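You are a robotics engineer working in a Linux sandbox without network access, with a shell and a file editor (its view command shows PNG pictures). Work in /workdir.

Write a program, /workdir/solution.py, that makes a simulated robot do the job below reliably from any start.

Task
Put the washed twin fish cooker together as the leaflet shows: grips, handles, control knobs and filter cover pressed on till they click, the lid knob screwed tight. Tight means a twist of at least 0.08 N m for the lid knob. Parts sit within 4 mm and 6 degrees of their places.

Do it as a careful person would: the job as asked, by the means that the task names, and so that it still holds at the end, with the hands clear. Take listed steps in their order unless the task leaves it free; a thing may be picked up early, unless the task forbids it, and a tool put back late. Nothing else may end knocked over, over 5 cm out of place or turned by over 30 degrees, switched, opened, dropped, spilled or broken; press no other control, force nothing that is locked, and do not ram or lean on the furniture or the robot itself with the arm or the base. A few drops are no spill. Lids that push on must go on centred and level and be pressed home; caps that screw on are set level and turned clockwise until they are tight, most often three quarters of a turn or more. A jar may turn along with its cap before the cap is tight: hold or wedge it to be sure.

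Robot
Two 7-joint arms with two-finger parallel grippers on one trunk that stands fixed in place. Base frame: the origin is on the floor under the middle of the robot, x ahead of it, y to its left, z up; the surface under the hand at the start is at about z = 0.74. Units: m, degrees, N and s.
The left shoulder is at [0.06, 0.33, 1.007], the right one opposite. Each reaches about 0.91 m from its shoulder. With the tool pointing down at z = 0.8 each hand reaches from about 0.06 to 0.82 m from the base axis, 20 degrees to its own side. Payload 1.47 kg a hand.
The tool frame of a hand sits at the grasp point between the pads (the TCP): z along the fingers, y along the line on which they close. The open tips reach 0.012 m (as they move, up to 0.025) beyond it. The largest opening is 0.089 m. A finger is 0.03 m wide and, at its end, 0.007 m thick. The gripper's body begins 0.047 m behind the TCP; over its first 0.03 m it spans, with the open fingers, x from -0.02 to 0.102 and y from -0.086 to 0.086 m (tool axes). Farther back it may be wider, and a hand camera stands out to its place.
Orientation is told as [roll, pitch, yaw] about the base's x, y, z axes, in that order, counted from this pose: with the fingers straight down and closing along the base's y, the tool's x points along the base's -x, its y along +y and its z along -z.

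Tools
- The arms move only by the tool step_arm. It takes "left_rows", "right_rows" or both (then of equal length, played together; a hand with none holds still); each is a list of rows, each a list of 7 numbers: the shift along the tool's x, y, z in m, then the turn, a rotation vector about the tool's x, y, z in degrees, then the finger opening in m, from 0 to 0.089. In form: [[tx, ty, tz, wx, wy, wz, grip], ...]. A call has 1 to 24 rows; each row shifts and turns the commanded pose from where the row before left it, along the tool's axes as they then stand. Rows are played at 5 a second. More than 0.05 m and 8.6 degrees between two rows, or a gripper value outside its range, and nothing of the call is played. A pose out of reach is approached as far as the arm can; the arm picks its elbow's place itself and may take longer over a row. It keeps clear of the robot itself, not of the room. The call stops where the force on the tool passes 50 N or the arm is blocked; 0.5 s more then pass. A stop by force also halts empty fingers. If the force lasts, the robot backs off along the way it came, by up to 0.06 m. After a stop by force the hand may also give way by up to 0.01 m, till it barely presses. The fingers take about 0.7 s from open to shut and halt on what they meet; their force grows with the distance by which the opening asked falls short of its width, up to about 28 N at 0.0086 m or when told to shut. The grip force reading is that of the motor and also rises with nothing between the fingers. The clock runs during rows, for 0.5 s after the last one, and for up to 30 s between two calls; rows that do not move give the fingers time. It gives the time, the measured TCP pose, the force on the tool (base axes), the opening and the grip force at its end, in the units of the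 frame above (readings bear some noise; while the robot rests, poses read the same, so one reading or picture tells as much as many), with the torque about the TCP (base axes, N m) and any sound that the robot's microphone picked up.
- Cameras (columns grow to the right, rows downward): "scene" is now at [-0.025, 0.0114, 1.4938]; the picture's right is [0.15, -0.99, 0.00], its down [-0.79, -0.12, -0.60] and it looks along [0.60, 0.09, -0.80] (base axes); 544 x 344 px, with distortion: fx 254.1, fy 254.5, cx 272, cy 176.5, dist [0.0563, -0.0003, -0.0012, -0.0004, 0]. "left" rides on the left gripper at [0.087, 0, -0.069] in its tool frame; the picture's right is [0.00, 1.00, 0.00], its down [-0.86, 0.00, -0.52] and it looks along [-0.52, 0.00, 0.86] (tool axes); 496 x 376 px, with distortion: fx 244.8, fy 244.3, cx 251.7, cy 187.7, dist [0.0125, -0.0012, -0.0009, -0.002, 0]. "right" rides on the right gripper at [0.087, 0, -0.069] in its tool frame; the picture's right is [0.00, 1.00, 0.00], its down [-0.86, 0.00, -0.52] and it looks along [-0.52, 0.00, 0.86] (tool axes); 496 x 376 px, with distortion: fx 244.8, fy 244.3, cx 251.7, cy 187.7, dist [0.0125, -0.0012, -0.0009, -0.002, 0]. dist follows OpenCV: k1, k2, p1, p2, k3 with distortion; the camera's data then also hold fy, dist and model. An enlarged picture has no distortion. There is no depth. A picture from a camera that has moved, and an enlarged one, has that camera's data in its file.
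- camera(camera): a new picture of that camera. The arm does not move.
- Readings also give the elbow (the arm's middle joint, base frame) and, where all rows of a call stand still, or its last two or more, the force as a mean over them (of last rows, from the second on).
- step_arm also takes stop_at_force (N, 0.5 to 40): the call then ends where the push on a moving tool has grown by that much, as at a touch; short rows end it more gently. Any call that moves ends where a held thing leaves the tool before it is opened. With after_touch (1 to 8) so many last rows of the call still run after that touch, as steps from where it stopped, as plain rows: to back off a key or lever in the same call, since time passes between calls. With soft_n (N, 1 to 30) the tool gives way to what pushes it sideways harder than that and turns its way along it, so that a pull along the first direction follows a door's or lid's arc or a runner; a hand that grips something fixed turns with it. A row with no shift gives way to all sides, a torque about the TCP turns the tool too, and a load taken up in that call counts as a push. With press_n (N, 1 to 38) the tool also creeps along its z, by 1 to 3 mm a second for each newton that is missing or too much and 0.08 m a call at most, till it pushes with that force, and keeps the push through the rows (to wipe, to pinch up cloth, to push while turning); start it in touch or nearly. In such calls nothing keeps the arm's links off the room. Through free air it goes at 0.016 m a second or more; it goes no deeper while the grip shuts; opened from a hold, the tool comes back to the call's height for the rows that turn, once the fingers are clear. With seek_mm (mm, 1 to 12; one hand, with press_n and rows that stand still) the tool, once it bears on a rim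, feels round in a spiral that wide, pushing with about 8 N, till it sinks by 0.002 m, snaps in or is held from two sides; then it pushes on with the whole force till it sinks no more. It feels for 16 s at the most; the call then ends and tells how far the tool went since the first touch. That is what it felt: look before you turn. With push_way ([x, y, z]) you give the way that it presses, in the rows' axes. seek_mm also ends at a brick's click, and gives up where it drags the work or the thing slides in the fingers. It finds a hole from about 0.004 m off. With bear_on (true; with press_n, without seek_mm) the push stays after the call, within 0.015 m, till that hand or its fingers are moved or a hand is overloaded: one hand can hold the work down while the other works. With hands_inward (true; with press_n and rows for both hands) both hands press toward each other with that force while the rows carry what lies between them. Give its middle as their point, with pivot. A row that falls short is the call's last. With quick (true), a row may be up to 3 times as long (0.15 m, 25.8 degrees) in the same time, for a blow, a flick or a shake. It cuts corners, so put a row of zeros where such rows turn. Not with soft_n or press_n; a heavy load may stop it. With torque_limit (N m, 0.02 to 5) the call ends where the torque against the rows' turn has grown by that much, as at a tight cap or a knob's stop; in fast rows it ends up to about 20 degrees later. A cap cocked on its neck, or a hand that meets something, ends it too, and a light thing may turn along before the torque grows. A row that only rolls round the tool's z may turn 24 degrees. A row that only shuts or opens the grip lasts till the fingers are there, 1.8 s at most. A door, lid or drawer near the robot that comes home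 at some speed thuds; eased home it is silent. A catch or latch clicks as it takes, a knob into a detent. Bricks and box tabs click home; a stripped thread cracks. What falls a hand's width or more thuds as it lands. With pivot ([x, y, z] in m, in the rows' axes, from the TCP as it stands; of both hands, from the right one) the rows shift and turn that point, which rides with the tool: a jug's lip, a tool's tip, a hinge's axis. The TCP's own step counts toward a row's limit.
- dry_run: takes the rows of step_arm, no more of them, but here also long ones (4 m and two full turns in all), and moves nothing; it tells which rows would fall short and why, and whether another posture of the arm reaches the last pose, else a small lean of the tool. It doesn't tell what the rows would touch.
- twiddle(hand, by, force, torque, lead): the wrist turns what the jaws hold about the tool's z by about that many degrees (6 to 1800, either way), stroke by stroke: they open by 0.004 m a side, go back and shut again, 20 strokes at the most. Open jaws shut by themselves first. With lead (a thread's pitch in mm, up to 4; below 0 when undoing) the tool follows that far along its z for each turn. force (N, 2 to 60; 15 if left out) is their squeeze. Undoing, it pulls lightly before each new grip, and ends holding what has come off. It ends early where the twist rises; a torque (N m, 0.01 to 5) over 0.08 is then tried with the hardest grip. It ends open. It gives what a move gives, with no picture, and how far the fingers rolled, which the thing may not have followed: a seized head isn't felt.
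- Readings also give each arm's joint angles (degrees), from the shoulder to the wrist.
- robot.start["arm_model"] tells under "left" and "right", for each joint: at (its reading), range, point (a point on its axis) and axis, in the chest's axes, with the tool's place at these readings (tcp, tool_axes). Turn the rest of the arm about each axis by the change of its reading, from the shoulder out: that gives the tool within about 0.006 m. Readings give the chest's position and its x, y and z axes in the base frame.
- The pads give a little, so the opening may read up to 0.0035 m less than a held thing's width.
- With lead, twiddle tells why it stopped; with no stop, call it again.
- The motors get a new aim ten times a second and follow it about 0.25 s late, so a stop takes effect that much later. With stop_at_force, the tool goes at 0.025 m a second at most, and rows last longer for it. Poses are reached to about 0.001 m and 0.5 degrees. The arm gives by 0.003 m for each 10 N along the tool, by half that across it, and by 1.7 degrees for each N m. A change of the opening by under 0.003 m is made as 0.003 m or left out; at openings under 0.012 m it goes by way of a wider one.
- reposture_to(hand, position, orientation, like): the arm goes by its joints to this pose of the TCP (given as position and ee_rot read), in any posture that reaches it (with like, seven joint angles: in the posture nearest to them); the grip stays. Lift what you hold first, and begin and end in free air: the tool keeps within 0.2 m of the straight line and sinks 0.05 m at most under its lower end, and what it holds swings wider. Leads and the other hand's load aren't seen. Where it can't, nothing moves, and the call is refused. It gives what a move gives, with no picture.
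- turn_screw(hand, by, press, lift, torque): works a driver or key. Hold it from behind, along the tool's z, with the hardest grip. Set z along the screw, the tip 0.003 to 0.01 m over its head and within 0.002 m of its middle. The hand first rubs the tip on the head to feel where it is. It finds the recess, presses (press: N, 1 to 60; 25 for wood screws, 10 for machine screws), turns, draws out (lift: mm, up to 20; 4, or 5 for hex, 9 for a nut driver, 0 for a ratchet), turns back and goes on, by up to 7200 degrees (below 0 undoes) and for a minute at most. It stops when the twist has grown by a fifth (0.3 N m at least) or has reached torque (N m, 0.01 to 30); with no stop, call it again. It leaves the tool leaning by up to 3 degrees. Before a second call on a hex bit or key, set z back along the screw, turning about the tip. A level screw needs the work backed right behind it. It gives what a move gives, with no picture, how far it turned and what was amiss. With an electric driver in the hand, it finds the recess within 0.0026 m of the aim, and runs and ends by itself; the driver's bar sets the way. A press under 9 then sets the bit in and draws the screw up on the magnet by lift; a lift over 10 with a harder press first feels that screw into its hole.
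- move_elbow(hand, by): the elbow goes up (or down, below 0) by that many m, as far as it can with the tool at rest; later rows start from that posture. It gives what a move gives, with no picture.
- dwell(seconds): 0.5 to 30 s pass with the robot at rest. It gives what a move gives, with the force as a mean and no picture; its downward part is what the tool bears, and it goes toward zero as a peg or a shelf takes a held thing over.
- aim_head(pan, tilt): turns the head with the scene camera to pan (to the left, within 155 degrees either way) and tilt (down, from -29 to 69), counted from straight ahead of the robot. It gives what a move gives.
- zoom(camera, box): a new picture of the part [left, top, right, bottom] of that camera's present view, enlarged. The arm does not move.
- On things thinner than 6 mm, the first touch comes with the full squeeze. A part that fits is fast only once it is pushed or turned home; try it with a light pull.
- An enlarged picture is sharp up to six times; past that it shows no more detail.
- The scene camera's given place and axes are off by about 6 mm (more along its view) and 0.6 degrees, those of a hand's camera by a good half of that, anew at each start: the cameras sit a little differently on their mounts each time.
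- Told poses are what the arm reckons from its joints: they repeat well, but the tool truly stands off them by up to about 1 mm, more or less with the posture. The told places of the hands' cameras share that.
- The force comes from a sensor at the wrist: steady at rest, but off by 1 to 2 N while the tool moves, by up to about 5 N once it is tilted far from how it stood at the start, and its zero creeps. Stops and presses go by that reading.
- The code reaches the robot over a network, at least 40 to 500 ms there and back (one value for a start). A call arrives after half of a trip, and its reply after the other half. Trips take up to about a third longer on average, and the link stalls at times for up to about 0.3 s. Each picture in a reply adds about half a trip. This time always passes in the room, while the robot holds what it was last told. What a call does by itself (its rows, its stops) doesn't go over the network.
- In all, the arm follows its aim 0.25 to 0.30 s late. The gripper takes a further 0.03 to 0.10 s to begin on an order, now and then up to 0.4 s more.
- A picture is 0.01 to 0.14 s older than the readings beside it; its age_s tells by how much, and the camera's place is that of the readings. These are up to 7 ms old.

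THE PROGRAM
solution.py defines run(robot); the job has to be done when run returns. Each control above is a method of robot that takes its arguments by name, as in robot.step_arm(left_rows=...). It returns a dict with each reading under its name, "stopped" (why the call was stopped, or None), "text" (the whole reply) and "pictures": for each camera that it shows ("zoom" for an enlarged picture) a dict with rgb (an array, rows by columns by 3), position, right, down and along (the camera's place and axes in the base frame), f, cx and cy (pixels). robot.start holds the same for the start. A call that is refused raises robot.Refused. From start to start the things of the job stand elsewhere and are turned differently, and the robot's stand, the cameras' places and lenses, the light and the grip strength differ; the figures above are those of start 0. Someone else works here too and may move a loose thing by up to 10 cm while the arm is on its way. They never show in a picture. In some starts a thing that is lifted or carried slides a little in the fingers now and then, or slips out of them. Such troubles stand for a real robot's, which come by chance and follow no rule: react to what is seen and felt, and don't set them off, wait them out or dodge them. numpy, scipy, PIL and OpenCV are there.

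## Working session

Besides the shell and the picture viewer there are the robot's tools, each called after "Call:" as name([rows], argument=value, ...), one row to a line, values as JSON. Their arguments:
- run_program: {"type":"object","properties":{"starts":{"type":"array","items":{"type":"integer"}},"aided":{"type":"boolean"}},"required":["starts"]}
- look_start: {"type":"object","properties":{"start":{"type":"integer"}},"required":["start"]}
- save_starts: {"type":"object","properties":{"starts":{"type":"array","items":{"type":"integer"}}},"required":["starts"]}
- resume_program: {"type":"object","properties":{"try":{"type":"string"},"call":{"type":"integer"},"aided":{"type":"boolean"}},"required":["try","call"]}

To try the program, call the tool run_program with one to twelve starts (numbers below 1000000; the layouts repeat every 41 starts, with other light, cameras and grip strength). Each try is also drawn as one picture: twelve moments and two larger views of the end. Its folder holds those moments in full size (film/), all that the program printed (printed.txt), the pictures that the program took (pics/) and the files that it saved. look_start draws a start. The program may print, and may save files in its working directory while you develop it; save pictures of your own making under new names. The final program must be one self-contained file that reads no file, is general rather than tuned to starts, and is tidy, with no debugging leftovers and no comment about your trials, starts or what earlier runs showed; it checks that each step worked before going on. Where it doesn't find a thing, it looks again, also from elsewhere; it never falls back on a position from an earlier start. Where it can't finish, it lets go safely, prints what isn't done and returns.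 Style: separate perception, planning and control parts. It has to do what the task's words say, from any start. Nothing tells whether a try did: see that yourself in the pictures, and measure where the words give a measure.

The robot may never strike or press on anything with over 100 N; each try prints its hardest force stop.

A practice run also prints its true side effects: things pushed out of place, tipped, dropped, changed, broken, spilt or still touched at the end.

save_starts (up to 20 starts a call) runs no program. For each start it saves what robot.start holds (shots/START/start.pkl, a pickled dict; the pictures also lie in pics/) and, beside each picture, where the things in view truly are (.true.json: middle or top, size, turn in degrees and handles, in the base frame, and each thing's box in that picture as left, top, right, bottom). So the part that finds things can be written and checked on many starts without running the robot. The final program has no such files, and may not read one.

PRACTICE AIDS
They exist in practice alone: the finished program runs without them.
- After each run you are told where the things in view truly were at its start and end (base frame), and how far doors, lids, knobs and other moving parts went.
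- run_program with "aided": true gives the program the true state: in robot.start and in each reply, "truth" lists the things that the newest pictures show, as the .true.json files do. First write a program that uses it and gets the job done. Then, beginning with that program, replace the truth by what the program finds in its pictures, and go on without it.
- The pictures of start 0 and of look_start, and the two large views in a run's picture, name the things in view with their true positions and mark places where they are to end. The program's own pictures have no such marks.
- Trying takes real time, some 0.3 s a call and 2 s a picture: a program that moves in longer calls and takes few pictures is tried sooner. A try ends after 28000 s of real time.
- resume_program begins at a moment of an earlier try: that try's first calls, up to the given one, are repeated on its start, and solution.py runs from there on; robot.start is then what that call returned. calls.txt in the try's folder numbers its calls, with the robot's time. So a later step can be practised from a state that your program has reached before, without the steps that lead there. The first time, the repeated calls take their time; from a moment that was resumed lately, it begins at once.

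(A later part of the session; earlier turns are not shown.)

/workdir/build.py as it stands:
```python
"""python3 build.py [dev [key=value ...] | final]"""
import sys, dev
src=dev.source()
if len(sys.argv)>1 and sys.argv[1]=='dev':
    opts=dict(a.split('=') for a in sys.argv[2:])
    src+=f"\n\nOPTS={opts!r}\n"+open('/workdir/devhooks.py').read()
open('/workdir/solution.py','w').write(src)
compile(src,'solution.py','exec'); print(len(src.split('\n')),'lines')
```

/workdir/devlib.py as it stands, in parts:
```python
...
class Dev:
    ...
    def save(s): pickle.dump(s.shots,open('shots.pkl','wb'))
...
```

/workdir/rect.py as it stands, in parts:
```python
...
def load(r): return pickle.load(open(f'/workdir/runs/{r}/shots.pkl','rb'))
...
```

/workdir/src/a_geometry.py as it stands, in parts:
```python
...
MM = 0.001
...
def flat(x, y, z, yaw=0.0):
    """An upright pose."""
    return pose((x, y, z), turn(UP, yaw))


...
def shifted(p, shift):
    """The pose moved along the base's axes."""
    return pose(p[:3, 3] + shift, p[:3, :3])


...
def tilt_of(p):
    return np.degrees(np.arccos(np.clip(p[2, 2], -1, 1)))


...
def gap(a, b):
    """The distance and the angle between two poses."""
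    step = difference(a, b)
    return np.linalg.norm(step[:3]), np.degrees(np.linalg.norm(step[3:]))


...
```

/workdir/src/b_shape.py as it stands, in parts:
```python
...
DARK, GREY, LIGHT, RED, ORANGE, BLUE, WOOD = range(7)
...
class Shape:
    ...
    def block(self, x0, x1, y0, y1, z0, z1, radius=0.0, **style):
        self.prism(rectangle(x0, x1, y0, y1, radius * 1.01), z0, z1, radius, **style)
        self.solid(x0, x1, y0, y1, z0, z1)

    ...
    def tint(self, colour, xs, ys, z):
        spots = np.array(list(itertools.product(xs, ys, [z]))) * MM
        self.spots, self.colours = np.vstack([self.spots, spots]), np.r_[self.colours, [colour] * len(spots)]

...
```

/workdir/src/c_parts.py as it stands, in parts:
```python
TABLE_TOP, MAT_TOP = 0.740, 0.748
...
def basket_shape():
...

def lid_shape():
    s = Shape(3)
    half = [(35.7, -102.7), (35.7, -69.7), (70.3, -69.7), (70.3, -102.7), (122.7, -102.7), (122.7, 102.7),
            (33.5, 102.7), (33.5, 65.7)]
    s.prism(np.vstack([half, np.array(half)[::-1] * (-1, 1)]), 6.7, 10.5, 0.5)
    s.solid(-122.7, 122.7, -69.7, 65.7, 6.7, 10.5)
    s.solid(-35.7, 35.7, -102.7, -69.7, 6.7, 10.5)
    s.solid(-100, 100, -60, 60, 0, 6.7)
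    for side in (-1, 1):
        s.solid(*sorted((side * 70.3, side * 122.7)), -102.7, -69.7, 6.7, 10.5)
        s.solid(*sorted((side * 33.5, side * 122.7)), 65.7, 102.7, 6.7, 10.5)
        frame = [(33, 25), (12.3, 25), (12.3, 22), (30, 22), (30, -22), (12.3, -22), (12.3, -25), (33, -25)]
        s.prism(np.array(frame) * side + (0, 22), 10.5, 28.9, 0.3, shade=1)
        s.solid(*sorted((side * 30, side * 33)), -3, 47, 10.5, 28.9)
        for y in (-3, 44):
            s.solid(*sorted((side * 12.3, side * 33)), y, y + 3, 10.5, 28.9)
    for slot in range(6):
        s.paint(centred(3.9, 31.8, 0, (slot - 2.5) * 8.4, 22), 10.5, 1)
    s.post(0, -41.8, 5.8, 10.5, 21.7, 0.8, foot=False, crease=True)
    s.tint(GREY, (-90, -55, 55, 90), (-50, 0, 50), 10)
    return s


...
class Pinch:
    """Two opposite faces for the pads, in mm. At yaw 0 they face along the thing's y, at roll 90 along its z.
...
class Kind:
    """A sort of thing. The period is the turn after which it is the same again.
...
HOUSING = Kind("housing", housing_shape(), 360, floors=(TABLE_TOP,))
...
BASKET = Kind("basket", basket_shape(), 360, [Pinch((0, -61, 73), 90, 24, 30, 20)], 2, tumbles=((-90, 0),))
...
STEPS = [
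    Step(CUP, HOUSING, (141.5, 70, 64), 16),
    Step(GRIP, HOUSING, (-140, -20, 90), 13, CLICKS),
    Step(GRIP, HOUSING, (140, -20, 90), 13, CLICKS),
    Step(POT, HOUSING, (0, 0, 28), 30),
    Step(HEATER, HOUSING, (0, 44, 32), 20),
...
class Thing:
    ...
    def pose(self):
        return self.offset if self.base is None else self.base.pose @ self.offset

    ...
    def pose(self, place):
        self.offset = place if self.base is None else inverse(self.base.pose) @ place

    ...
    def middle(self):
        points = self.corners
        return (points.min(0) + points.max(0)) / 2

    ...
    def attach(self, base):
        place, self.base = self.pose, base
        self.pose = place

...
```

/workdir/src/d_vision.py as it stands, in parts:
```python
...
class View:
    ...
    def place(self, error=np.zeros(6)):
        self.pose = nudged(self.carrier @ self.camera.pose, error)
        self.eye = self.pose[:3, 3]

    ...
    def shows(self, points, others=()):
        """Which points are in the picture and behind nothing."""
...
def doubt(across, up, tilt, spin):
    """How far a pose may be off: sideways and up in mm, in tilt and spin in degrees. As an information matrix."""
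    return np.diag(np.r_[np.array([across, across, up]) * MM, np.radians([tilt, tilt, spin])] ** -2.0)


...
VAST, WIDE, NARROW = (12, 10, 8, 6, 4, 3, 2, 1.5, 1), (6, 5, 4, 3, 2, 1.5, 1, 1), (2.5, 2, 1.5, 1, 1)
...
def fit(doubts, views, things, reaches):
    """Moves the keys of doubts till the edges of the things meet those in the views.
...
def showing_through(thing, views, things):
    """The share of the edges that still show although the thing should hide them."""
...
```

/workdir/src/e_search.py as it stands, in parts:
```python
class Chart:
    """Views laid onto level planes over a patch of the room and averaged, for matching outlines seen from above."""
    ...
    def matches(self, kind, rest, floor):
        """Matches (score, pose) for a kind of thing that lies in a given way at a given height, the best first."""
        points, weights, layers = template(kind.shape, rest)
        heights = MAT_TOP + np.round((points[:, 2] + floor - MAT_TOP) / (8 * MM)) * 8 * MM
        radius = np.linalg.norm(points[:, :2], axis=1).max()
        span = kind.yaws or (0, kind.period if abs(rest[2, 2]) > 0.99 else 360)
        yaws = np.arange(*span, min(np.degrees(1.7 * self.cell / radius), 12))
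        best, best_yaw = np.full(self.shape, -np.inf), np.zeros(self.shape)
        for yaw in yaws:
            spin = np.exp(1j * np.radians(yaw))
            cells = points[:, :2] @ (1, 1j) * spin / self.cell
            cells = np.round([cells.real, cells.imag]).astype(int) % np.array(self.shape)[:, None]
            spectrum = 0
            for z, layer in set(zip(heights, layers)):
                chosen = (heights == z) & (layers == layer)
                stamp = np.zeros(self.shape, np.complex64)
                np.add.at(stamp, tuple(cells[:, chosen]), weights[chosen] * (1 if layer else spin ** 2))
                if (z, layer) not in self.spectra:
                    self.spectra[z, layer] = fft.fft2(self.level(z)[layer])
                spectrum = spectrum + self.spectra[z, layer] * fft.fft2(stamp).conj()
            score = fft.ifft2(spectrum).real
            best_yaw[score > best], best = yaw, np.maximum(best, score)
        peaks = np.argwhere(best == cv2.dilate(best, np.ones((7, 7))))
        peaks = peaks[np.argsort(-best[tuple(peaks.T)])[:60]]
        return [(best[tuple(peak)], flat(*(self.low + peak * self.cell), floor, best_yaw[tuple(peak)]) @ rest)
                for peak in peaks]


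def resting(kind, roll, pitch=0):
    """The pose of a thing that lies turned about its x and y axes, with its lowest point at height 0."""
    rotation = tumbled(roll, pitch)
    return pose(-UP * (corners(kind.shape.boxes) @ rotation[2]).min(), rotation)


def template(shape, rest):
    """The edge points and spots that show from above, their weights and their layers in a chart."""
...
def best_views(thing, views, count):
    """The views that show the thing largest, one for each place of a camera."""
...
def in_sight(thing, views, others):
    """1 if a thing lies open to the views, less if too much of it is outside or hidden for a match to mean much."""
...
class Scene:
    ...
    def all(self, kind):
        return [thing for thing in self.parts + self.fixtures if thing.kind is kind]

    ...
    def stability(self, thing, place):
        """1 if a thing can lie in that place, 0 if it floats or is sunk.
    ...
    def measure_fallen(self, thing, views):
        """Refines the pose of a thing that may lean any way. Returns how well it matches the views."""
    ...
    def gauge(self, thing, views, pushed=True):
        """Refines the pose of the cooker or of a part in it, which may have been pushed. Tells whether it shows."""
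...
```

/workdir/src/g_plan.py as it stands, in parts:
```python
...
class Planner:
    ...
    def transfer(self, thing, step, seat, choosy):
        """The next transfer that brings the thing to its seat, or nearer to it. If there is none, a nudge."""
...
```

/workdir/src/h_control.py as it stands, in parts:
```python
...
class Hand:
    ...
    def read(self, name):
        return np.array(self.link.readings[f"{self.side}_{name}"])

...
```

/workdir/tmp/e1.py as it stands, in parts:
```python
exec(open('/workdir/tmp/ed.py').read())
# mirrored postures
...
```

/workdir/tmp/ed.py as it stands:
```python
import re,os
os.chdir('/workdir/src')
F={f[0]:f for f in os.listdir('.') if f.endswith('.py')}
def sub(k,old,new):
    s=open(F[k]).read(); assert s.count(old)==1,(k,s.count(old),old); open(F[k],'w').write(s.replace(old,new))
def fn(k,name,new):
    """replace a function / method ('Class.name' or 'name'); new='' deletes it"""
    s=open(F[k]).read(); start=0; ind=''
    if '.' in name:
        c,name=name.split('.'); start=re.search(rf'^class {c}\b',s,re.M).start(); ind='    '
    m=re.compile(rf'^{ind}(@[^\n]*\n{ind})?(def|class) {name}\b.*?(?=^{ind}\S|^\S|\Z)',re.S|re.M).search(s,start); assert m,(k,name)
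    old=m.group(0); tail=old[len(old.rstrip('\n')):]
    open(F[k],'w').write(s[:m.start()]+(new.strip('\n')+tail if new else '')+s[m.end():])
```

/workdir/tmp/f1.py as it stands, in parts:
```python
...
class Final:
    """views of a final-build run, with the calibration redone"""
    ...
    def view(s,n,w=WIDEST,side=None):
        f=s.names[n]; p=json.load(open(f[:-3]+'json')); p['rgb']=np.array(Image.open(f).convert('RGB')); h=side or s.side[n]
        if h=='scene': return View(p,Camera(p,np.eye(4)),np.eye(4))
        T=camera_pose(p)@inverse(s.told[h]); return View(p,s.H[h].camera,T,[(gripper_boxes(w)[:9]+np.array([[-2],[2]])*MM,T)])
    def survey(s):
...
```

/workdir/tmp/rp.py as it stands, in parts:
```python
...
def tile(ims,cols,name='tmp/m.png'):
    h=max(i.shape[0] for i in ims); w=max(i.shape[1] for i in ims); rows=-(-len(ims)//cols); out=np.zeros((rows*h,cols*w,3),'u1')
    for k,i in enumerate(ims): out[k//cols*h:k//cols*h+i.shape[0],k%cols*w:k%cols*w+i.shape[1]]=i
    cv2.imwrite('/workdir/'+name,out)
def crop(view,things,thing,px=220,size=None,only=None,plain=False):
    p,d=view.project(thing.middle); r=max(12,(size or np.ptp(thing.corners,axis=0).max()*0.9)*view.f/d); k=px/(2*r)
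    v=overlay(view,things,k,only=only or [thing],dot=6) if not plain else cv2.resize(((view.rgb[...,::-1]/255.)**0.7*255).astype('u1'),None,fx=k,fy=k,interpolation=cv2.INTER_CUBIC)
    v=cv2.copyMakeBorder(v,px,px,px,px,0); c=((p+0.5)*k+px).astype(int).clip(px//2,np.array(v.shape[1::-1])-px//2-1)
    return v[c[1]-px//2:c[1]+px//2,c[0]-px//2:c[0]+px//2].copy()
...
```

View /workdir/tmp/m.png

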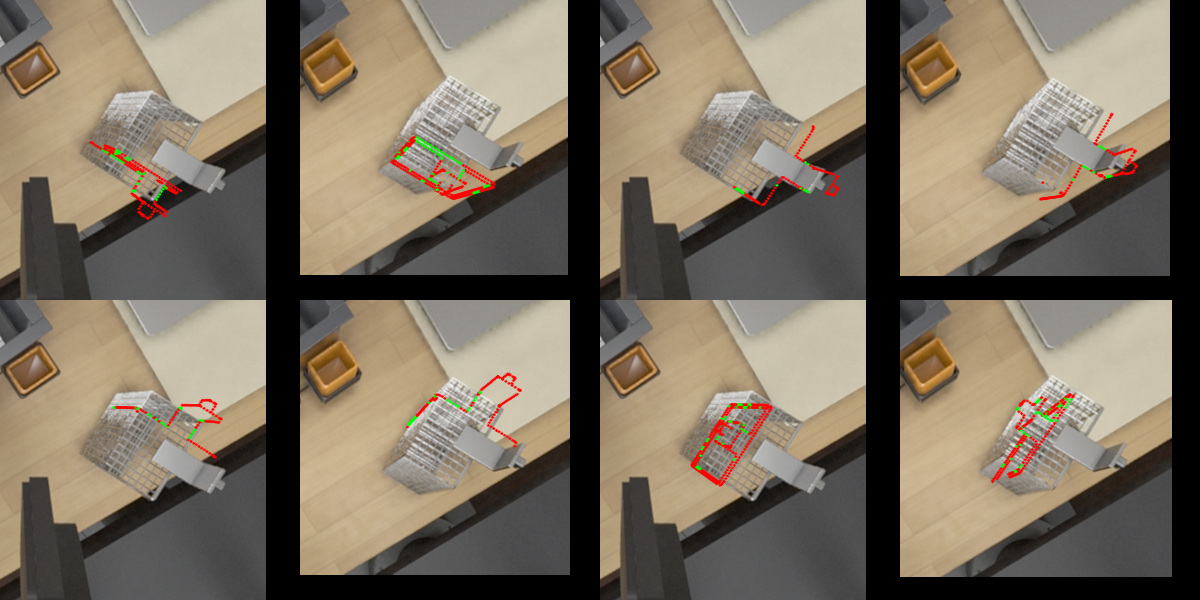

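```bash
cd /workdir/tmp && export OMP_NUM_THREADS=1 OPENBLAS_NUM_THREADS=1 && cat > h4.py <<'EOF'
from f1 import *
F=Final('046_start39'); F.survey(); S=F.S; P=F.crew.planner; H=S.all(HOUSING)[0]
for k,st in enumerate(STEPS[:9]):
    base=[t for t in S.all(st.base) if t.base or t is H][st.which]; th=[t for t in S.all(st.part) if not t.base][0]
    th.attach(base); th.offset=th.seat=pose(np.array(st.seat)*MM)
S.gauge(H,[F.view(758),F.view(760)])
b=[t for t in S.all(BASKET) if not t.base][0]
V=[F.view(n) for n in (704,705,708,709,713,714)]
res=[]
for dx in (-.02,-.01,0,.01,.02):
  for dy in (-.02,-.01,0,.01,.02):
    b.pose=flat(.263,.03,.74,117)@resting(BASKET,-90,0)
    b.pose=shifted(b.pose,np.r_[np.array([.263+dx,.03+dy])-b.middle[:2],0])
    close=best_views(b,V,4)
    sh=fit({b: doubt(5,5,10,8)}, close, S.parts, WIDE)[b]
    res.append((sh,b.pose.copy()))
res.sort(key=lambda r:-r[0])
for sh,p in res[:5]:
    b.pose=p; close=best_views(b,V,4)
    print('share',sh,'stab',S.stability(b,b.pose),'through',showing_through(b,close,S.parts),'sight',in_sight(b,close,S.parts),in_sight(b,V,S.parts),mmv(b.middle),np.round(p[2,:3],2),[v.whole for v in close])
b.pose=res[0][1]
print(S.measure_fallen(b,best_views(b,V,4)),mmv(b.middle),np.round(b.pose[2,:3],2))
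np.save('b39.npy',b.pose)
tile([crop(v,S.parts,b,px=400,size=0.16) for v in V],3)
print([ (v.whole, v.shows(b.corners).mean()) for v in V])
EOF
time python h4.py
```

```text
share 0.5610098785217615 stab 1 through 0.0 sight 0.14322916666666669 0.14322916666666669 (273.8 36.8 823.8) [-0.03 -1.    0.  ] [False, False, False]
share 0.5231367397189572 stab 0.55 through 0.0 sight 0.15625 0.15625 (272.1 33.1 820.7) [-0.03 -1.    0.02] [False, False, False]
share 0.28715153644064934 stab 0.55 through 0.0 sight 0.14322916666666669 0.14322916666666669 (282.4 38.2 824.5) [-0.06 -1.    0.04] [False, False, False]
share 0.2125976804734334 stab 0.55 through 0.0 sight 0.15625 0.15625 (249.9 36.2 819.8) [ 0.23 -0.97  0.07] [False, False, False]
share 0.2071027954725037 stab 0.55 through 0.0 sight 0.15625 0.15625 (249.1 43.7 824.2) [ 0.17 -0.98  0.1 ] [False, False, False]
0.5564390016907621 (271.7 36.3 822.5) [-0. -1. -0.]
[(True, np.float64(0.984375)), (False, np.float64(0.984375)), (True, np.float64(1.0)), (False, np.float64(1.0)), (True, np.float64(1.0)), (False, np.float64(1.0))]
real	0m3.069s
user	0m2.935s
sys	0m0.095s
```

View /workdir/tmp/m.png

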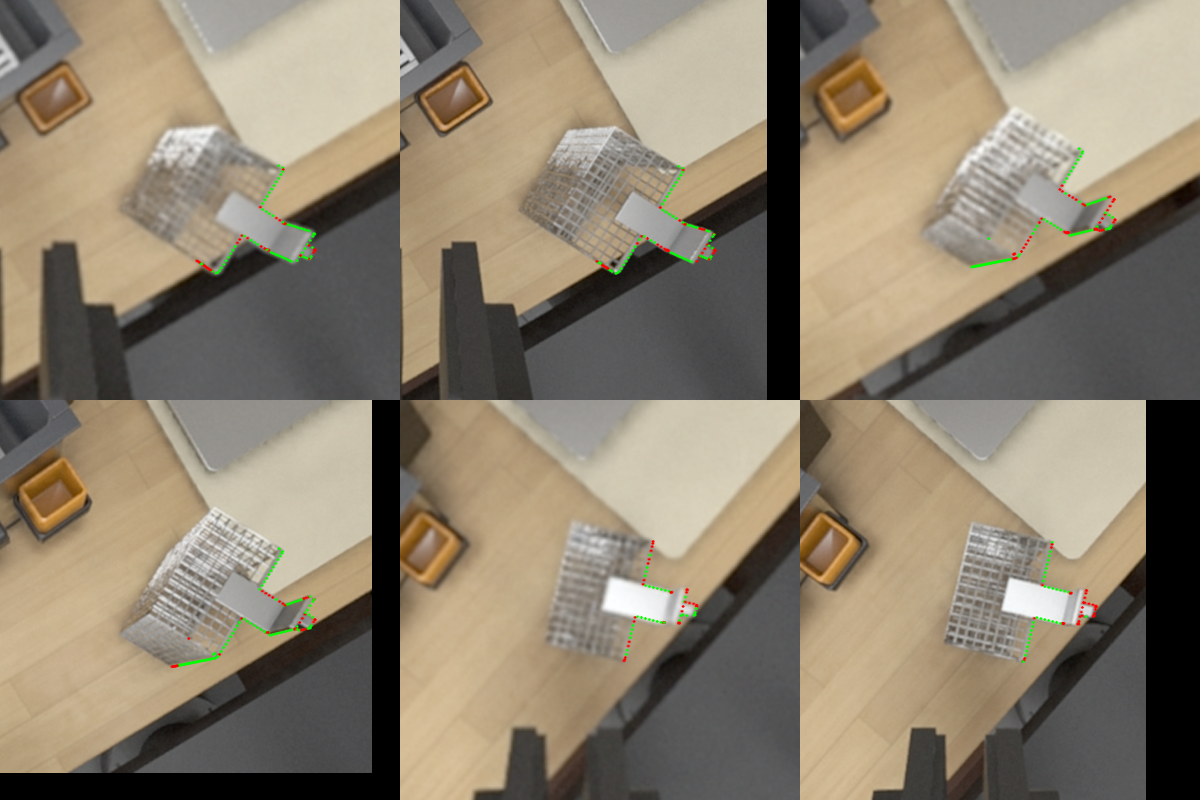

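```bash
cd /workdir/tmp && export OMP_NUM_THREADS=1 OPENBLAS_NUM_THREADS=1 && sed -n '/def trace/,/def measure_fallen/p' ../src/e_search.py && cat > h5.py <<'EOF'
from f1 import *
F=Final('046_start39'); F.survey(); S=F.S; P=F.crew.planner; H=S.all(HOUSING)[0]
for k,st in enumerate(STEPS[:9]):
    base=[t for t in S.all(st.base) if t.base or t is H][st.which]; th=[t for t in S.all(st.part) if not t.base][0]
    th.attach(base); th.offset=th.seat=pose(np.array(st.seat)*MM)
S.gauge(H,[F.view(758),F.view(760)])
b=[t for t in S.all(BASKET) if not t.base][0]
V=[F.view(n) for n in (704,705,708,709,713,714)]
true=np.load('b39.npy')
ch=Chart([v for v in V if v.whole],(0.1,-0.2),(0.64,0.46),3*MM)
t=time.time()
M=ch.matches(BASKET,resting(BASKET,-90,0),TABLE_TOP)
print(time.time()-t)
for i,(s,p) in enumerate(M[:60]):
    g=gap(p,true)
    if i<10 or g[0]<.02: print(i,round(s,3),mmv(p[:3,3]),np.round(g,3))
pts,w,l=template(BASKET.shape,resting(BASKET,-90,0))
print(len(pts), np.unique(np.round(pts[:,2],2),return_counts=True))
EOF
time python h5.py
```

```text
    def trace(self, kind, chart, views):
        """Like sight, for a thing that has fallen: it may lie on any face, or lean, on whatever stands there."""
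        space, best = self.space(), (None, 0.0)
        tops = space.tops(chart.low + np.indices(chart.shape).T[::3, ::3] * chart.cell, 0, TABLE_TOP + 0.2)
        levels = np.unique(np.round((tops[(tops > TABLE_TOP - MM) & (tops < TABLE_TOP + 0.2)] - TABLE_TOP) / (8 * MM)))
        groups = [[(attitude, TABLE_TOP + level * 8 * MM) for level in levels]
                  for attitude in [(angle, 0) for angle in kind.rests] + list(kind.tumbles)]
        if kind in BULKY:
            sides = circle(1, count=4)[:2 if kind.period == 180 else 4].round()
            groups += [[(tuple(angle * side), MAT_TOP) for side in sides for angle in angles]
                       for angles in ((8, 16), (25, 35))]
        for group in groups:
            matches = [match for attitude, floor in group
                       for match in chart.matches(kind, resting(kind, *attitude), floor)[:20]]
            places = np.array([place for _, place in sorted(matches, key=lambda match: -match[0])])
            borne = space.clearance(places, kind.shape.boxes, 0.02) < 0.011
            sunk = (self.firm_space() if kind in BULKY else space).clearance(places, kind.shape.boxes, MM) < -7 * MM
            guesses = []
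            for place in places[borne & ~sunk]:
                fresh = len(guesses) < 6 and not any(alike(place, guess.pose, 6 * MM, 20) for guess in guesses)
                if fresh and self.vacant(Thing(kind, place), True):
                    guesses.append(Thing(kind, place))
            for thing in guesses:
                close = best_views(thing, views, 4)
                score = self.measure_fallen(thing, close) * in_sight(thing, close, self.parts)
                if score > best[1]:
                    best = thing, score
        return best

    def measure_fallen(self, thing, views):
0.27907514572143555
0 1.342 (136.0 46.0 805.1) [  0.168 150.222]
1 1.272 (544.0 175.0 805.1) [ 0.271 24.149]
2 1.246 (136.0 70.0 805.1) [  0.169 150.222]
3 1.236 (439.0 169.0 805.0) [  0.18 156.45]
4 1.235 (517.0 331.0 805.0) [ 0.353 66.15 ]
5 1.234 (502.0 214.0 805.0) [  0.257 114.448]
6 1.209 (514.0 175.0 805.1) [ 0.245 21.035]
7 1.2 (529.0 217.0 805.0) [  0.28  114.448]
8 1.187 (583.0 337.0 805.0) [ 0.401 66.15 ]
9 1.148 (592.0 196.0 805.1) [ 0.323 24.149]
484 (array([0.  , 0.13, 0.14, 0.15, 0.16, 0.17]), array([ 86, 252,  12,  26,  58,  50]))
real	0m2.245s
user	0m2.126s
sys	0m0.091s
```

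```bash
cd /workdir/tmp && export OMP_NUM_THREADS=1 OPENBLAS_NUM_THREADS=1 && cat > h5.py <<'EOF'
from f1 import *
import copy
F=Final('046_start39'); F.survey(); S=F.S; P=F.crew.planner; H=S.all(HOUSING)[0]
for k,st in enumerate(STEPS[:9]):
    base=[t for t in S.all(st.base) if t.base or t is H][st.which]; th=[t for t in S.all(st.part) if not t.base][0]
    th.attach(base); th.offset=th.seat=pose(np.array(st.seat)*MM)
S.gauge(H,[F.view(758),F.view(760)])
b=[t for t in S.all(BASKET) if not t.base][0]
V=[F.view(n) for n in (704,705,708,709,713,714)]
true=np.load('b39.npy')
ch=Chart([v for v in V if v.whole],(0.1,-0.2),(0.64,0.46),3*MM)
def test(kind,name):
    M=ch.matches(kind,resting(BASKET,-90,0),TABLE_TOP)
    print(name,[(i,round(s,2),np.round(gap(p,true),3).tolist()) for i,(s,p) in enumerate(M) if gap(p,true)[0]<.03], round(M[0][0],2))
test(BASKET,'plain')
import dataclasses
s=basket_shape(); s.block(-44,44,-64,64,0,56,2)
K=copy.copy(BASKET); object.__setattr__(K,'shape',s); test(K,'box')
s=basket_shape(); s.block(-44,44,-64,64,0,56,2); s.tint(GREY,(-30,0,30),(-64,),15); s.tint(GREY,(-30,0,30),(-64,),40)
K=copy.copy(BASKET); object.__setattr__(K,'shape',s); test(K,'box+grey')
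s=basket_shape(); s.tint(GREY,(-30,0,30),(-64,),15); s.tint(GREY,(-30,0,30),(-64,),40)
K=copy.copy(BASKET); object.__setattr__(K,'shape',s); test(K,'grey')
b.pose=true
st=STEPS[9]; seat=H.pose@pose(np.array(st.seat)*MM)
for _ in range(3):
    t=time.time(); p=P.transfer(b,st,seat,True)
    if isinstance(p,Nudge): print('nudge',ps(p.start),ps(p.end)); break
    print(p.hand.side,p.final,p.taken_by,ps(p.grasp.hold),'pick tilt',180-tilt_of(b.pose@p.grasp.hold),'put tilt',180-tilt_of(p.place@p.grasp.hold),ps(p.place),time.time()-t); b.pose=p.place
    if p.final: break
EOF
time python h5.py; sed -n '/^class Kind/,/^class Step/p' ../src/c_parts.py; cat ../src/b_shape.py | head -120
```

```text
plain [] 1.34
box [(22, np.float64(0.68), [0.002, 0.763])] 0.83
box+grey [(10, np.float64(1.14), [0.002, 0.763])] 1.28
grey [] 1.72
left False None (-0 -77 87)y-90t130 pick tilt 40.0265066156104 put tilt 50.0 (300 100 740)y0t0 1.48506760597229
left True None (0 -61 88)y-90t180 pick tilt 0.0 put tilt 0.006491203136476997 (485 180 789)y-177t0 0.38991665840148926
class Kind:
    """A sort of thing. The period is the turn after which it is the same again.

    The rests are the turns about its x axis in which it may lie, the tumbles the further turns about x and y in which
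    it may end after a fall. After the turns of its twins it has the same outline, and only its mark tells them apart.
    The yaws are a range that it is known to face in. It may come on a stand.
    """
    name: str
    shape: Shape
    period: float
    pinches: list = ()
    count: int = 1
    rests: tuple = (0,)
    tumbles: tuple = ()
    twins: tuple = ((0, 180),)
    mark: object = None
    floors: tuple = (MAT_TOP, TABLE_TOP)
    yaws: tuple = ()
    pointer: bool = False
    fixed: bool = False
    stand: object = None

    def at_rest(self, place):
        """The pose turned into the nearest attitude in which the thing can lie on a level surface."""
        up, angles = place[2, :3], np.radians(self.rests)[:, None]
        ups = np.vstack([np.cos(angles) * UP + np.sin(angles) * unit(up * (1, 1, 0)), np.eye(3), -np.eye(3)])
        return stood(place, ups[(ups @ up).argmax()])

    def turned_like(self, place, other):
        """Of the poses in which the thing is the same as in the place, the one that is nearest to the other pose."""
        yaw = yaw_of(inverse(place) @ other)
        return place @ flat(0, 0, 0, yaw - wrapped(yaw, self.period))

    def look_alikes(self, place):
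        """The pose, and those in which the thing has the same outline."""
        middle = (self.shape.boxes[:, 0].min(0) + self.shape.boxes[:, 1].max(0)) / 2
        return [place] + [place @ about(middle, tumbled(*twin)) for twin in self.twins if self.mark]


TABLE = Kind("table", slab_shape(800, 1500, 30, WOOD), 180, fixed=True)
WIDE_MAT = Kind("wide mat", slab_shape(370, 450, 8, LIGHT), 180, count=2, floors=(TABLE_TOP,),
                yaws=(-15, 15), fixed=True)
NARROW_MAT = Kind("narrow mat", slab_shape(109, 439, 8, BLUE), 180, floors=(TABLE_TOP,), yaws=(-15, 15), fixed=True)
LEAFLET = Kind("leaflet", slab_shape(420, 297, 2, LIGHT), 360, rests=(60,), floors=(TABLE_TOP,),
               yaws=(-130, -50), fixed=True)
WALL = Kind("wall", block_shape((-1500, 1500, -1000, -750, -710, 1500), (400, 650, -1000, 1500, -710, 1500)), 360)
UNSEEN = Kind("unseen things", block_shape((-400, 400, -750, 750, 30, 210), (220, 400, -750, 750, 210, 300)), 360)
FINGERS = Kind("fingers", fingers_shape(), 360)
GRIP_MARKS = Kind("pin holes and groove", grip_marks_shape(), 180)
SHAFT_HOLE = Kind("shaft hole", mark_shape(0, 1, circle(4.4)), ROUND)
SOCKET = Kind("socket", mark_shape(0, 1, centred(9.8, 16.2, 0, 0, 45.3)), 360)
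SLOTS = Kind("slots", mark_shape(12, -1, *[centred(4.3, 38.3, 0, x) for x in (-17.4, 0, 17.4)]), 180)
MOUTH = Kind("mouth", mark_shape(40, 0, centred(27.6, 37.3)), 180)
SEAM = Kind("seam", seam_shape(), 360)
STAND = Kind("heater stand", block_shape((-68, 68, 61, 115, 0, 64)), 360)
HOUSING = Kind("housing", housing_shape(), 360, floors=(TABLE_TOP,))
POT = Kind("pot", pot_shape(), 180,
           [Pinch((x, y, 81.4), yaw, 14, 30, 14, -25)
            for x, y, yaw in ((0, 87.3, 0), (0, -87.3, 180), (107.3, 0, -90), (-107.3, 0, 90))])
HEATER = Kind("heater", heater_shape(), 360, [Pinch((0, 88, 113), 0, 48, 30, 30)], tumbles=((-38, 0),), stand=STAND)
LID = Kind("lid", lid_shape(), 360, [Pinch((0, 22, 20), 90, 66, 30, 18)])
FINISHED_LID = Kind("finished lid", finished_lid_shape(), 360,
                    [Pinch((0, 22, 28), 90, 74, 30, 12), Pinch((0, 22, 28), 0, 58, 30, 12)])
GUARD = Kind("guard", guard_shape(), 180, [Pinch((0, 0, 47), 90, 4, 30, 24)])
BASKET = Kind("basket", basket_shape(), 360, [Pinch((0, -61, 73), 90, 24, 30, 20)], 2, tumbles=((-90, 0),))
HANDLE = Kind("handle", handle_shape(), 360,
              [Pinch((0, 45, 9), 90, 24, 30, 18), Pinch((0, 8, 9), 90, 22, 30, 16), Pinch((0, -30, 9), 90, 22, 30, 16),
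               Pinch((0, -30, 9), 90, 15.5, 30, 22, roll=90)], 2, tumbles=((0, 90), (0, -90), (180, 0)), mark=SOCKET)
GRIP = Kind("side grip", grip_shape(), 180,
            box_pinches(12, 24, 84, 24) + [Pinch((0, y, 12), 90, 24, 24, 23, roll=90) for y in (-30, 30)],
            2, tumbles=((0, 90), (180, 0)), twins=((0, 90), (0, 180), (0, 270)), mark=GRIP_MARKS)
COVER = Kind("filter cover", cover_shape(), 180, box_pinches(6, 74, 58, 12), tumbles=((180, 0),), mark=SLOTS)
CUP = Kind("drip cup", cup_shape(), 180, box_pinches(31, 33, 43, 18) + box_pinches(9, 33, 43, 18),
           tumbles=((90, 0), (0, 90), (180, 0)), twins=((90, 0), (180, 0), (270, 0)), mark=MOUTH)
GREASE_FILTER = Kind("grease filter", filter_shape(LIGHT), 180, box_pinches(5.5, 57, 41, 7))
CHARCOAL_FILTER = Kind("charcoal filter", filter_shape(DARK), 180, box_pinches(5.5, 57, 41, 7))
RED_KNOB, WHITE_KNOB = (Kind(name, knob_shape(colour), 360, round_pinches(8.5, 30, 17), tumbles=((90, 0), (180, 0)),
                             mark=SHAFT_HOLE, pointer=True)
                        for name, colour in (("red knob", RED), ("white knob", LIGHT)))
LID_KNOB = Kind("lid knob", lid_knob_shape(), ROUND, round_pinches(21.5, 34, 13) + round_pinches(7.5, 18, 15),
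                rests=(0, 180, 62))
PARTS = [HOUSING, POT, HEATER, LID, GUARD, BASKET, HANDLE, COVER, GRIP, CUP, CHARCOAL_FILTER, GREASE_FILTER,
         RED_KNOB, WHITE_KNOB, LID_KNOB]

LIDS = (LID, FINISHED_LID)
BULKY, FLOATING = (POT, HEATER, GUARD, BASKET, *LIDS), (POT, GUARD, BASKET, *LIDS)
RESTS, CLICKS, SCREWS = "rests", "clicks", "screws"


@dataclass(frozen=True)
class Step:

# ======================================================================================
# Models: what each thing looks like, the room it takes, where it is held and where it goes
# ======================================================================================

DARK, GREY, LIGHT, RED, ORANGE, BLUE, WOOD = range(7)
SHINY = 2


def rectangle(x0, x1, y0, y1, corner=0.0):
    """A counter-clockwise outline, with rounded corners if asked."""
    if not corner:
        return np.array([(x1, y1), (x0, y1), (x0, y0), (x1, y0)], float)
    centres = rectangle(x0 + corner, x1 - corner, y0 + corner, y1 - corner)
    angles = np.radians(90 * np.arange(4)[:, None] + np.linspace(0, 90, 4))
    return (centres[:, None] + corner * np.stack([np.cos(angles), np.sin(angles)], -1)).reshape(-1, 2)


def centred(width, depth, corner=0.0, x=0.0, y=0.0):
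    return rectangle(x - width / 2, x + width / 2, y - depth / 2, y + depth / 2, corner)


def circle(radius, x=0.0, y=0.0, count=24):
    angles = np.linspace(0, 2 * np.pi, count, endpoint=False)
    return np.c_[x + radius * np.cos(angles), y + radius * np.sin(angles)]


class Shape:
    """Points along a thing's edges, coloured spots, and boxes that fill it. Given in mm, kept in m.

    A point lies on the axis of its edge's rounding and knows the two faces that meet there.
    Its shade is +1 where the thing is darker than what shows beyond the edge, -1 where it is
    lighter, 0 where that depends on the light, and SHINY where glints leave only the hue to go by.
    """

    def __init__(self, spacing):
        self.spacing = spacing
        self.rows = np.zeros((0, 15))
        self.boxes = np.zeros((0, 2, 3))
        self.spots, self.colours = np.zeros((0, 3)), np.zeros(0, int)

    def line(self, start, end, face_a, face_b, radius=0.0, shade=0, crease=False):
        start, end = np.asarray(start, float), np.asarray(end, float)
        count = max(1, int(np.linalg.norm(end - start) / self.spacing + 0.537))
        points = start + (np.arange(count)[:, None] + 0.5) / count * (end - start)
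        rest = np.r_[unit(end - start), face_a, face_b, radius * MM, shade, crease]
        self.rows = np.vstack([self.rows, np.c_[points * MM, np.tile(rest, (count, 1))]])

    def prism(self, outline, z0, z1, radius=0.0, shade=0, crease=False, foot=True):
        """The edges of an upright prism; a clockwise outline gives those of a hole."""
        along = unit(np.roll(outline, -1, 0) - outline)
        out = np.c_[along[:, 1], -along[:, 0], np.zeros(len(outline))]
        before = np.roll(out, 1, 0)
        inset = outline - radius * ((out + before) / (1 + (out * before).sum(1, keepdims=True)))[:, :2]
        for a, b, face, previous in zip(inset, np.roll(inset, -1, 0), out, before):
            self.line([*a, z1 - radius], [*b, z1 - radius], face, UP, radius, shade, crease)
            if foot:
                self.line([*a, z0 + radius], [*b, z0 + radius], face, -UP, radius, shade, crease)
            if np.cross(previous, face)[2] > 0 and z1 - z0 > 2 * radius + self.spacing:
                self.line([*a, z0 + radius], [*a, z1 - radius], previous, face, radius, shade)

    def block(self, x0, x1, y0, y1, z0, z1, radius=0.0, **style):
        self.prism(rectangle(x0, x1, y0, y1, radius * 1.01), z0, z1, radius, **style)
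        self.solid(x0, x1, y0, y1, z0, z1)

    def post(self, x, y, diameter, z0, z1, radius=0.0, **style):
        self.prism(circle(diameter / 2, x, y, 24 if diameter > 12 else 12), z0, z1, radius, **style)
        for a, b in ((0.46, 0.19), (0.35, 0.35), (0.19, 0.46)):
            self.solid(x - a * diameter, x + a * diameter, y - b * diameter, y + b * diameter, z0, z1)

    def paint(self, outline, z, shade, face=UP):
        """The border of a mark on a level face."""
        for a, b in zip(outline, np.roll(outline, -1, 0)):
            out = unit(np.array([b[1] - a[1], a[0] - b[0], 0.0]))
            self.line([*a, z], [*b, z], unit(face + 0.05 * out), face, 0.0, shade, True)

    def tube(self, points, diameter, bend, shade=0):
        """The straight runs of a tube whose runs follow the axes."""
        for a, b in itertools.pairwise(np.array(points, float)):
            along = unit(b - a)
            u = np.roll(np.abs(along), 1)
            v = np.cross(along, u)
            for face_a, face_b in ((u, v), (v, -u), (-u, -v), (-v, u)):
                self.line(a + bend * along, b - bend * along, face_a, face_b, diameter / 2, shade)
            self.solid(*np.c_[np.minimum(a, b) - 0.35 * diameter, np.maximum(a, b) + 0.35 * diameter].ravel())

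    def tint(self, colour, xs, ys, z):
        spots = np.array(list(itertools.product(xs, ys, [z]))) * MM
        self.spots, self.colours = np.vstack([self.spots, spots]), np.r_[self.colours, [colour] * len(spots)]

    def solid(self, x0, x1, y0, y1, z0, z1):
        self.boxes = np.vstack([self.boxes, np.array([[[x0, y0, z0], [x1, y1, z1]]]) * MM])

    def include(self, other, place):
        """Adds the edges and boxes of another shape, which lies at a pose in this one."""
        ways = (other.rows[:, 3:12].reshape(-1, 3) @ place[:3, :3].T).reshape(-1, 9)
        self.rows = np.vstack([self.rows, np.c_[apply(place, other.rows[:, :3]), ways, other.rows[:, 12:]]])
        self.boxes = np.vstack([self.boxes, np.sort(apply(place, other.boxes), 1)])

    def walls(self, outer, inner, z0, z1):
        """Fills the room between two rectangles."""
        (x0, y0), (x1, y1) = outer.min(0), outer.max(0)
        (u0, v0), (u1, v1) = inner.min(0), inner.max(0)
        for box in ((x0, u0, v0, v1), (u1, x1, v0, v1), (u0, u1, y0, v0), (u0, u1, v1, y1)):
            self.solid(*box, z0, z1)


def corners(boxes):
    """The eight corners of each box."""
    return boxes[:, np.array(list(itertools.product((0, 1), repeat=3))), np.arange(3)]

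real	0m4.938s
user	0m4.610s
sys	0m0.324s
```

```bash
cd /workdir && python - <<'EOF'
exec(open('/workdir/tmp/ed.py').read())
sub('c','''def lid_shape():
''','''def upended_basket_shape():
    s = basket_shape()
    s.block(-44, 44, -64, 64, 0, 56, 2)
    for z in (15, 40):
        s.tint(GREY, (-30, 0, 30), (-64,), z)
    return s


def lid_shape():
''')
sub('c','''BASKET = Kind("basket", basket_shape(), 360, [Pinch((0, -61, 73), 90, 24, 30, 20)], 2, tumbles=((-90, 0),))''',
'''BASKET = Kind("basket", basket_shape(), 360, [Pinch((0, -61, 73), 90, 24, 30, 20)], 2, tumbles=((-90, 0),),
              upended=upended_basket_shape())''')
sub('c','''    The yaws are a range that it is known to face in. It may come on a stand.
''','''    The yaws are a range that it is known to face in. It may come on a stand, and show more of itself when upended.
''')
sub('c','''    stand: object = None

''','''    stand: object = None
    upended: Shape = None

''')
sub('e','''        points, weights, layers = template(kind.shape, rest)
''','''        points, weights, layers = template(kind.upended if kind.upended and rest[2, 2] < 0.5 else kind.shape, rest)
''')
EOF
cd tmp && export OMP_NUM_THREADS=1 OPENBLAS_NUM_THREADS=1 && time python h3.py
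```

```text
0.5563784672541217 (304 50 805)y118t90 (271.7 36.4 823.1) [-0. -1. -0.] 31.82443141937256
0.6523516501471834 (306 50 804)y117t90 (273.2 36.4 822.7) [-0. -1. -0.] 63.46942734718323
left False None (-0 -77 87)y-90t130 pick tilt 40.00977700375026 put tilt 50.0 (300 100 740)y0t0 1.5756301879882812
left True None (0 -61 88)y-90t180 pick tilt 0.0 put tilt 0.006491203136476997 (485 180 789)y-177t0 0.42701101303100586
real	1m7.154s
user	1m6.359s
sys	0m0.341s
```

```bash
cd /workdir && python build.py final && awk 'length>120' solution.py | wc -l && wc -l solution.py && python -c "import solution; print('ok')" && python -m pyflakes solution.py 2>/dev/null | head; cp solution.py old/solution_049.py; rm -rf old/src_049; cp -r src old/src_049; cd tmp && export OMP_NUM_THREADS=1 && timeout 200 python mock.py 39 2>&1 | tail -5
```

```text
3251 lines
0
3250 solution.py
ok
look
home clearance [0.1] now [0.1] [0.13642258] 0.13642258220019685
30 [[-26. -32.  22.  95.  42.  27. -27.]] [0.13642258] 0.13642258220019685
44 [[-41. -35.  28.  94.  58.  34. -35.]] [0.12660587] 0.12909020506214103
17 [[-10. -29.  14.  97.  25.  22. -17.]] [0.1456572] 0.14565719891499743
```

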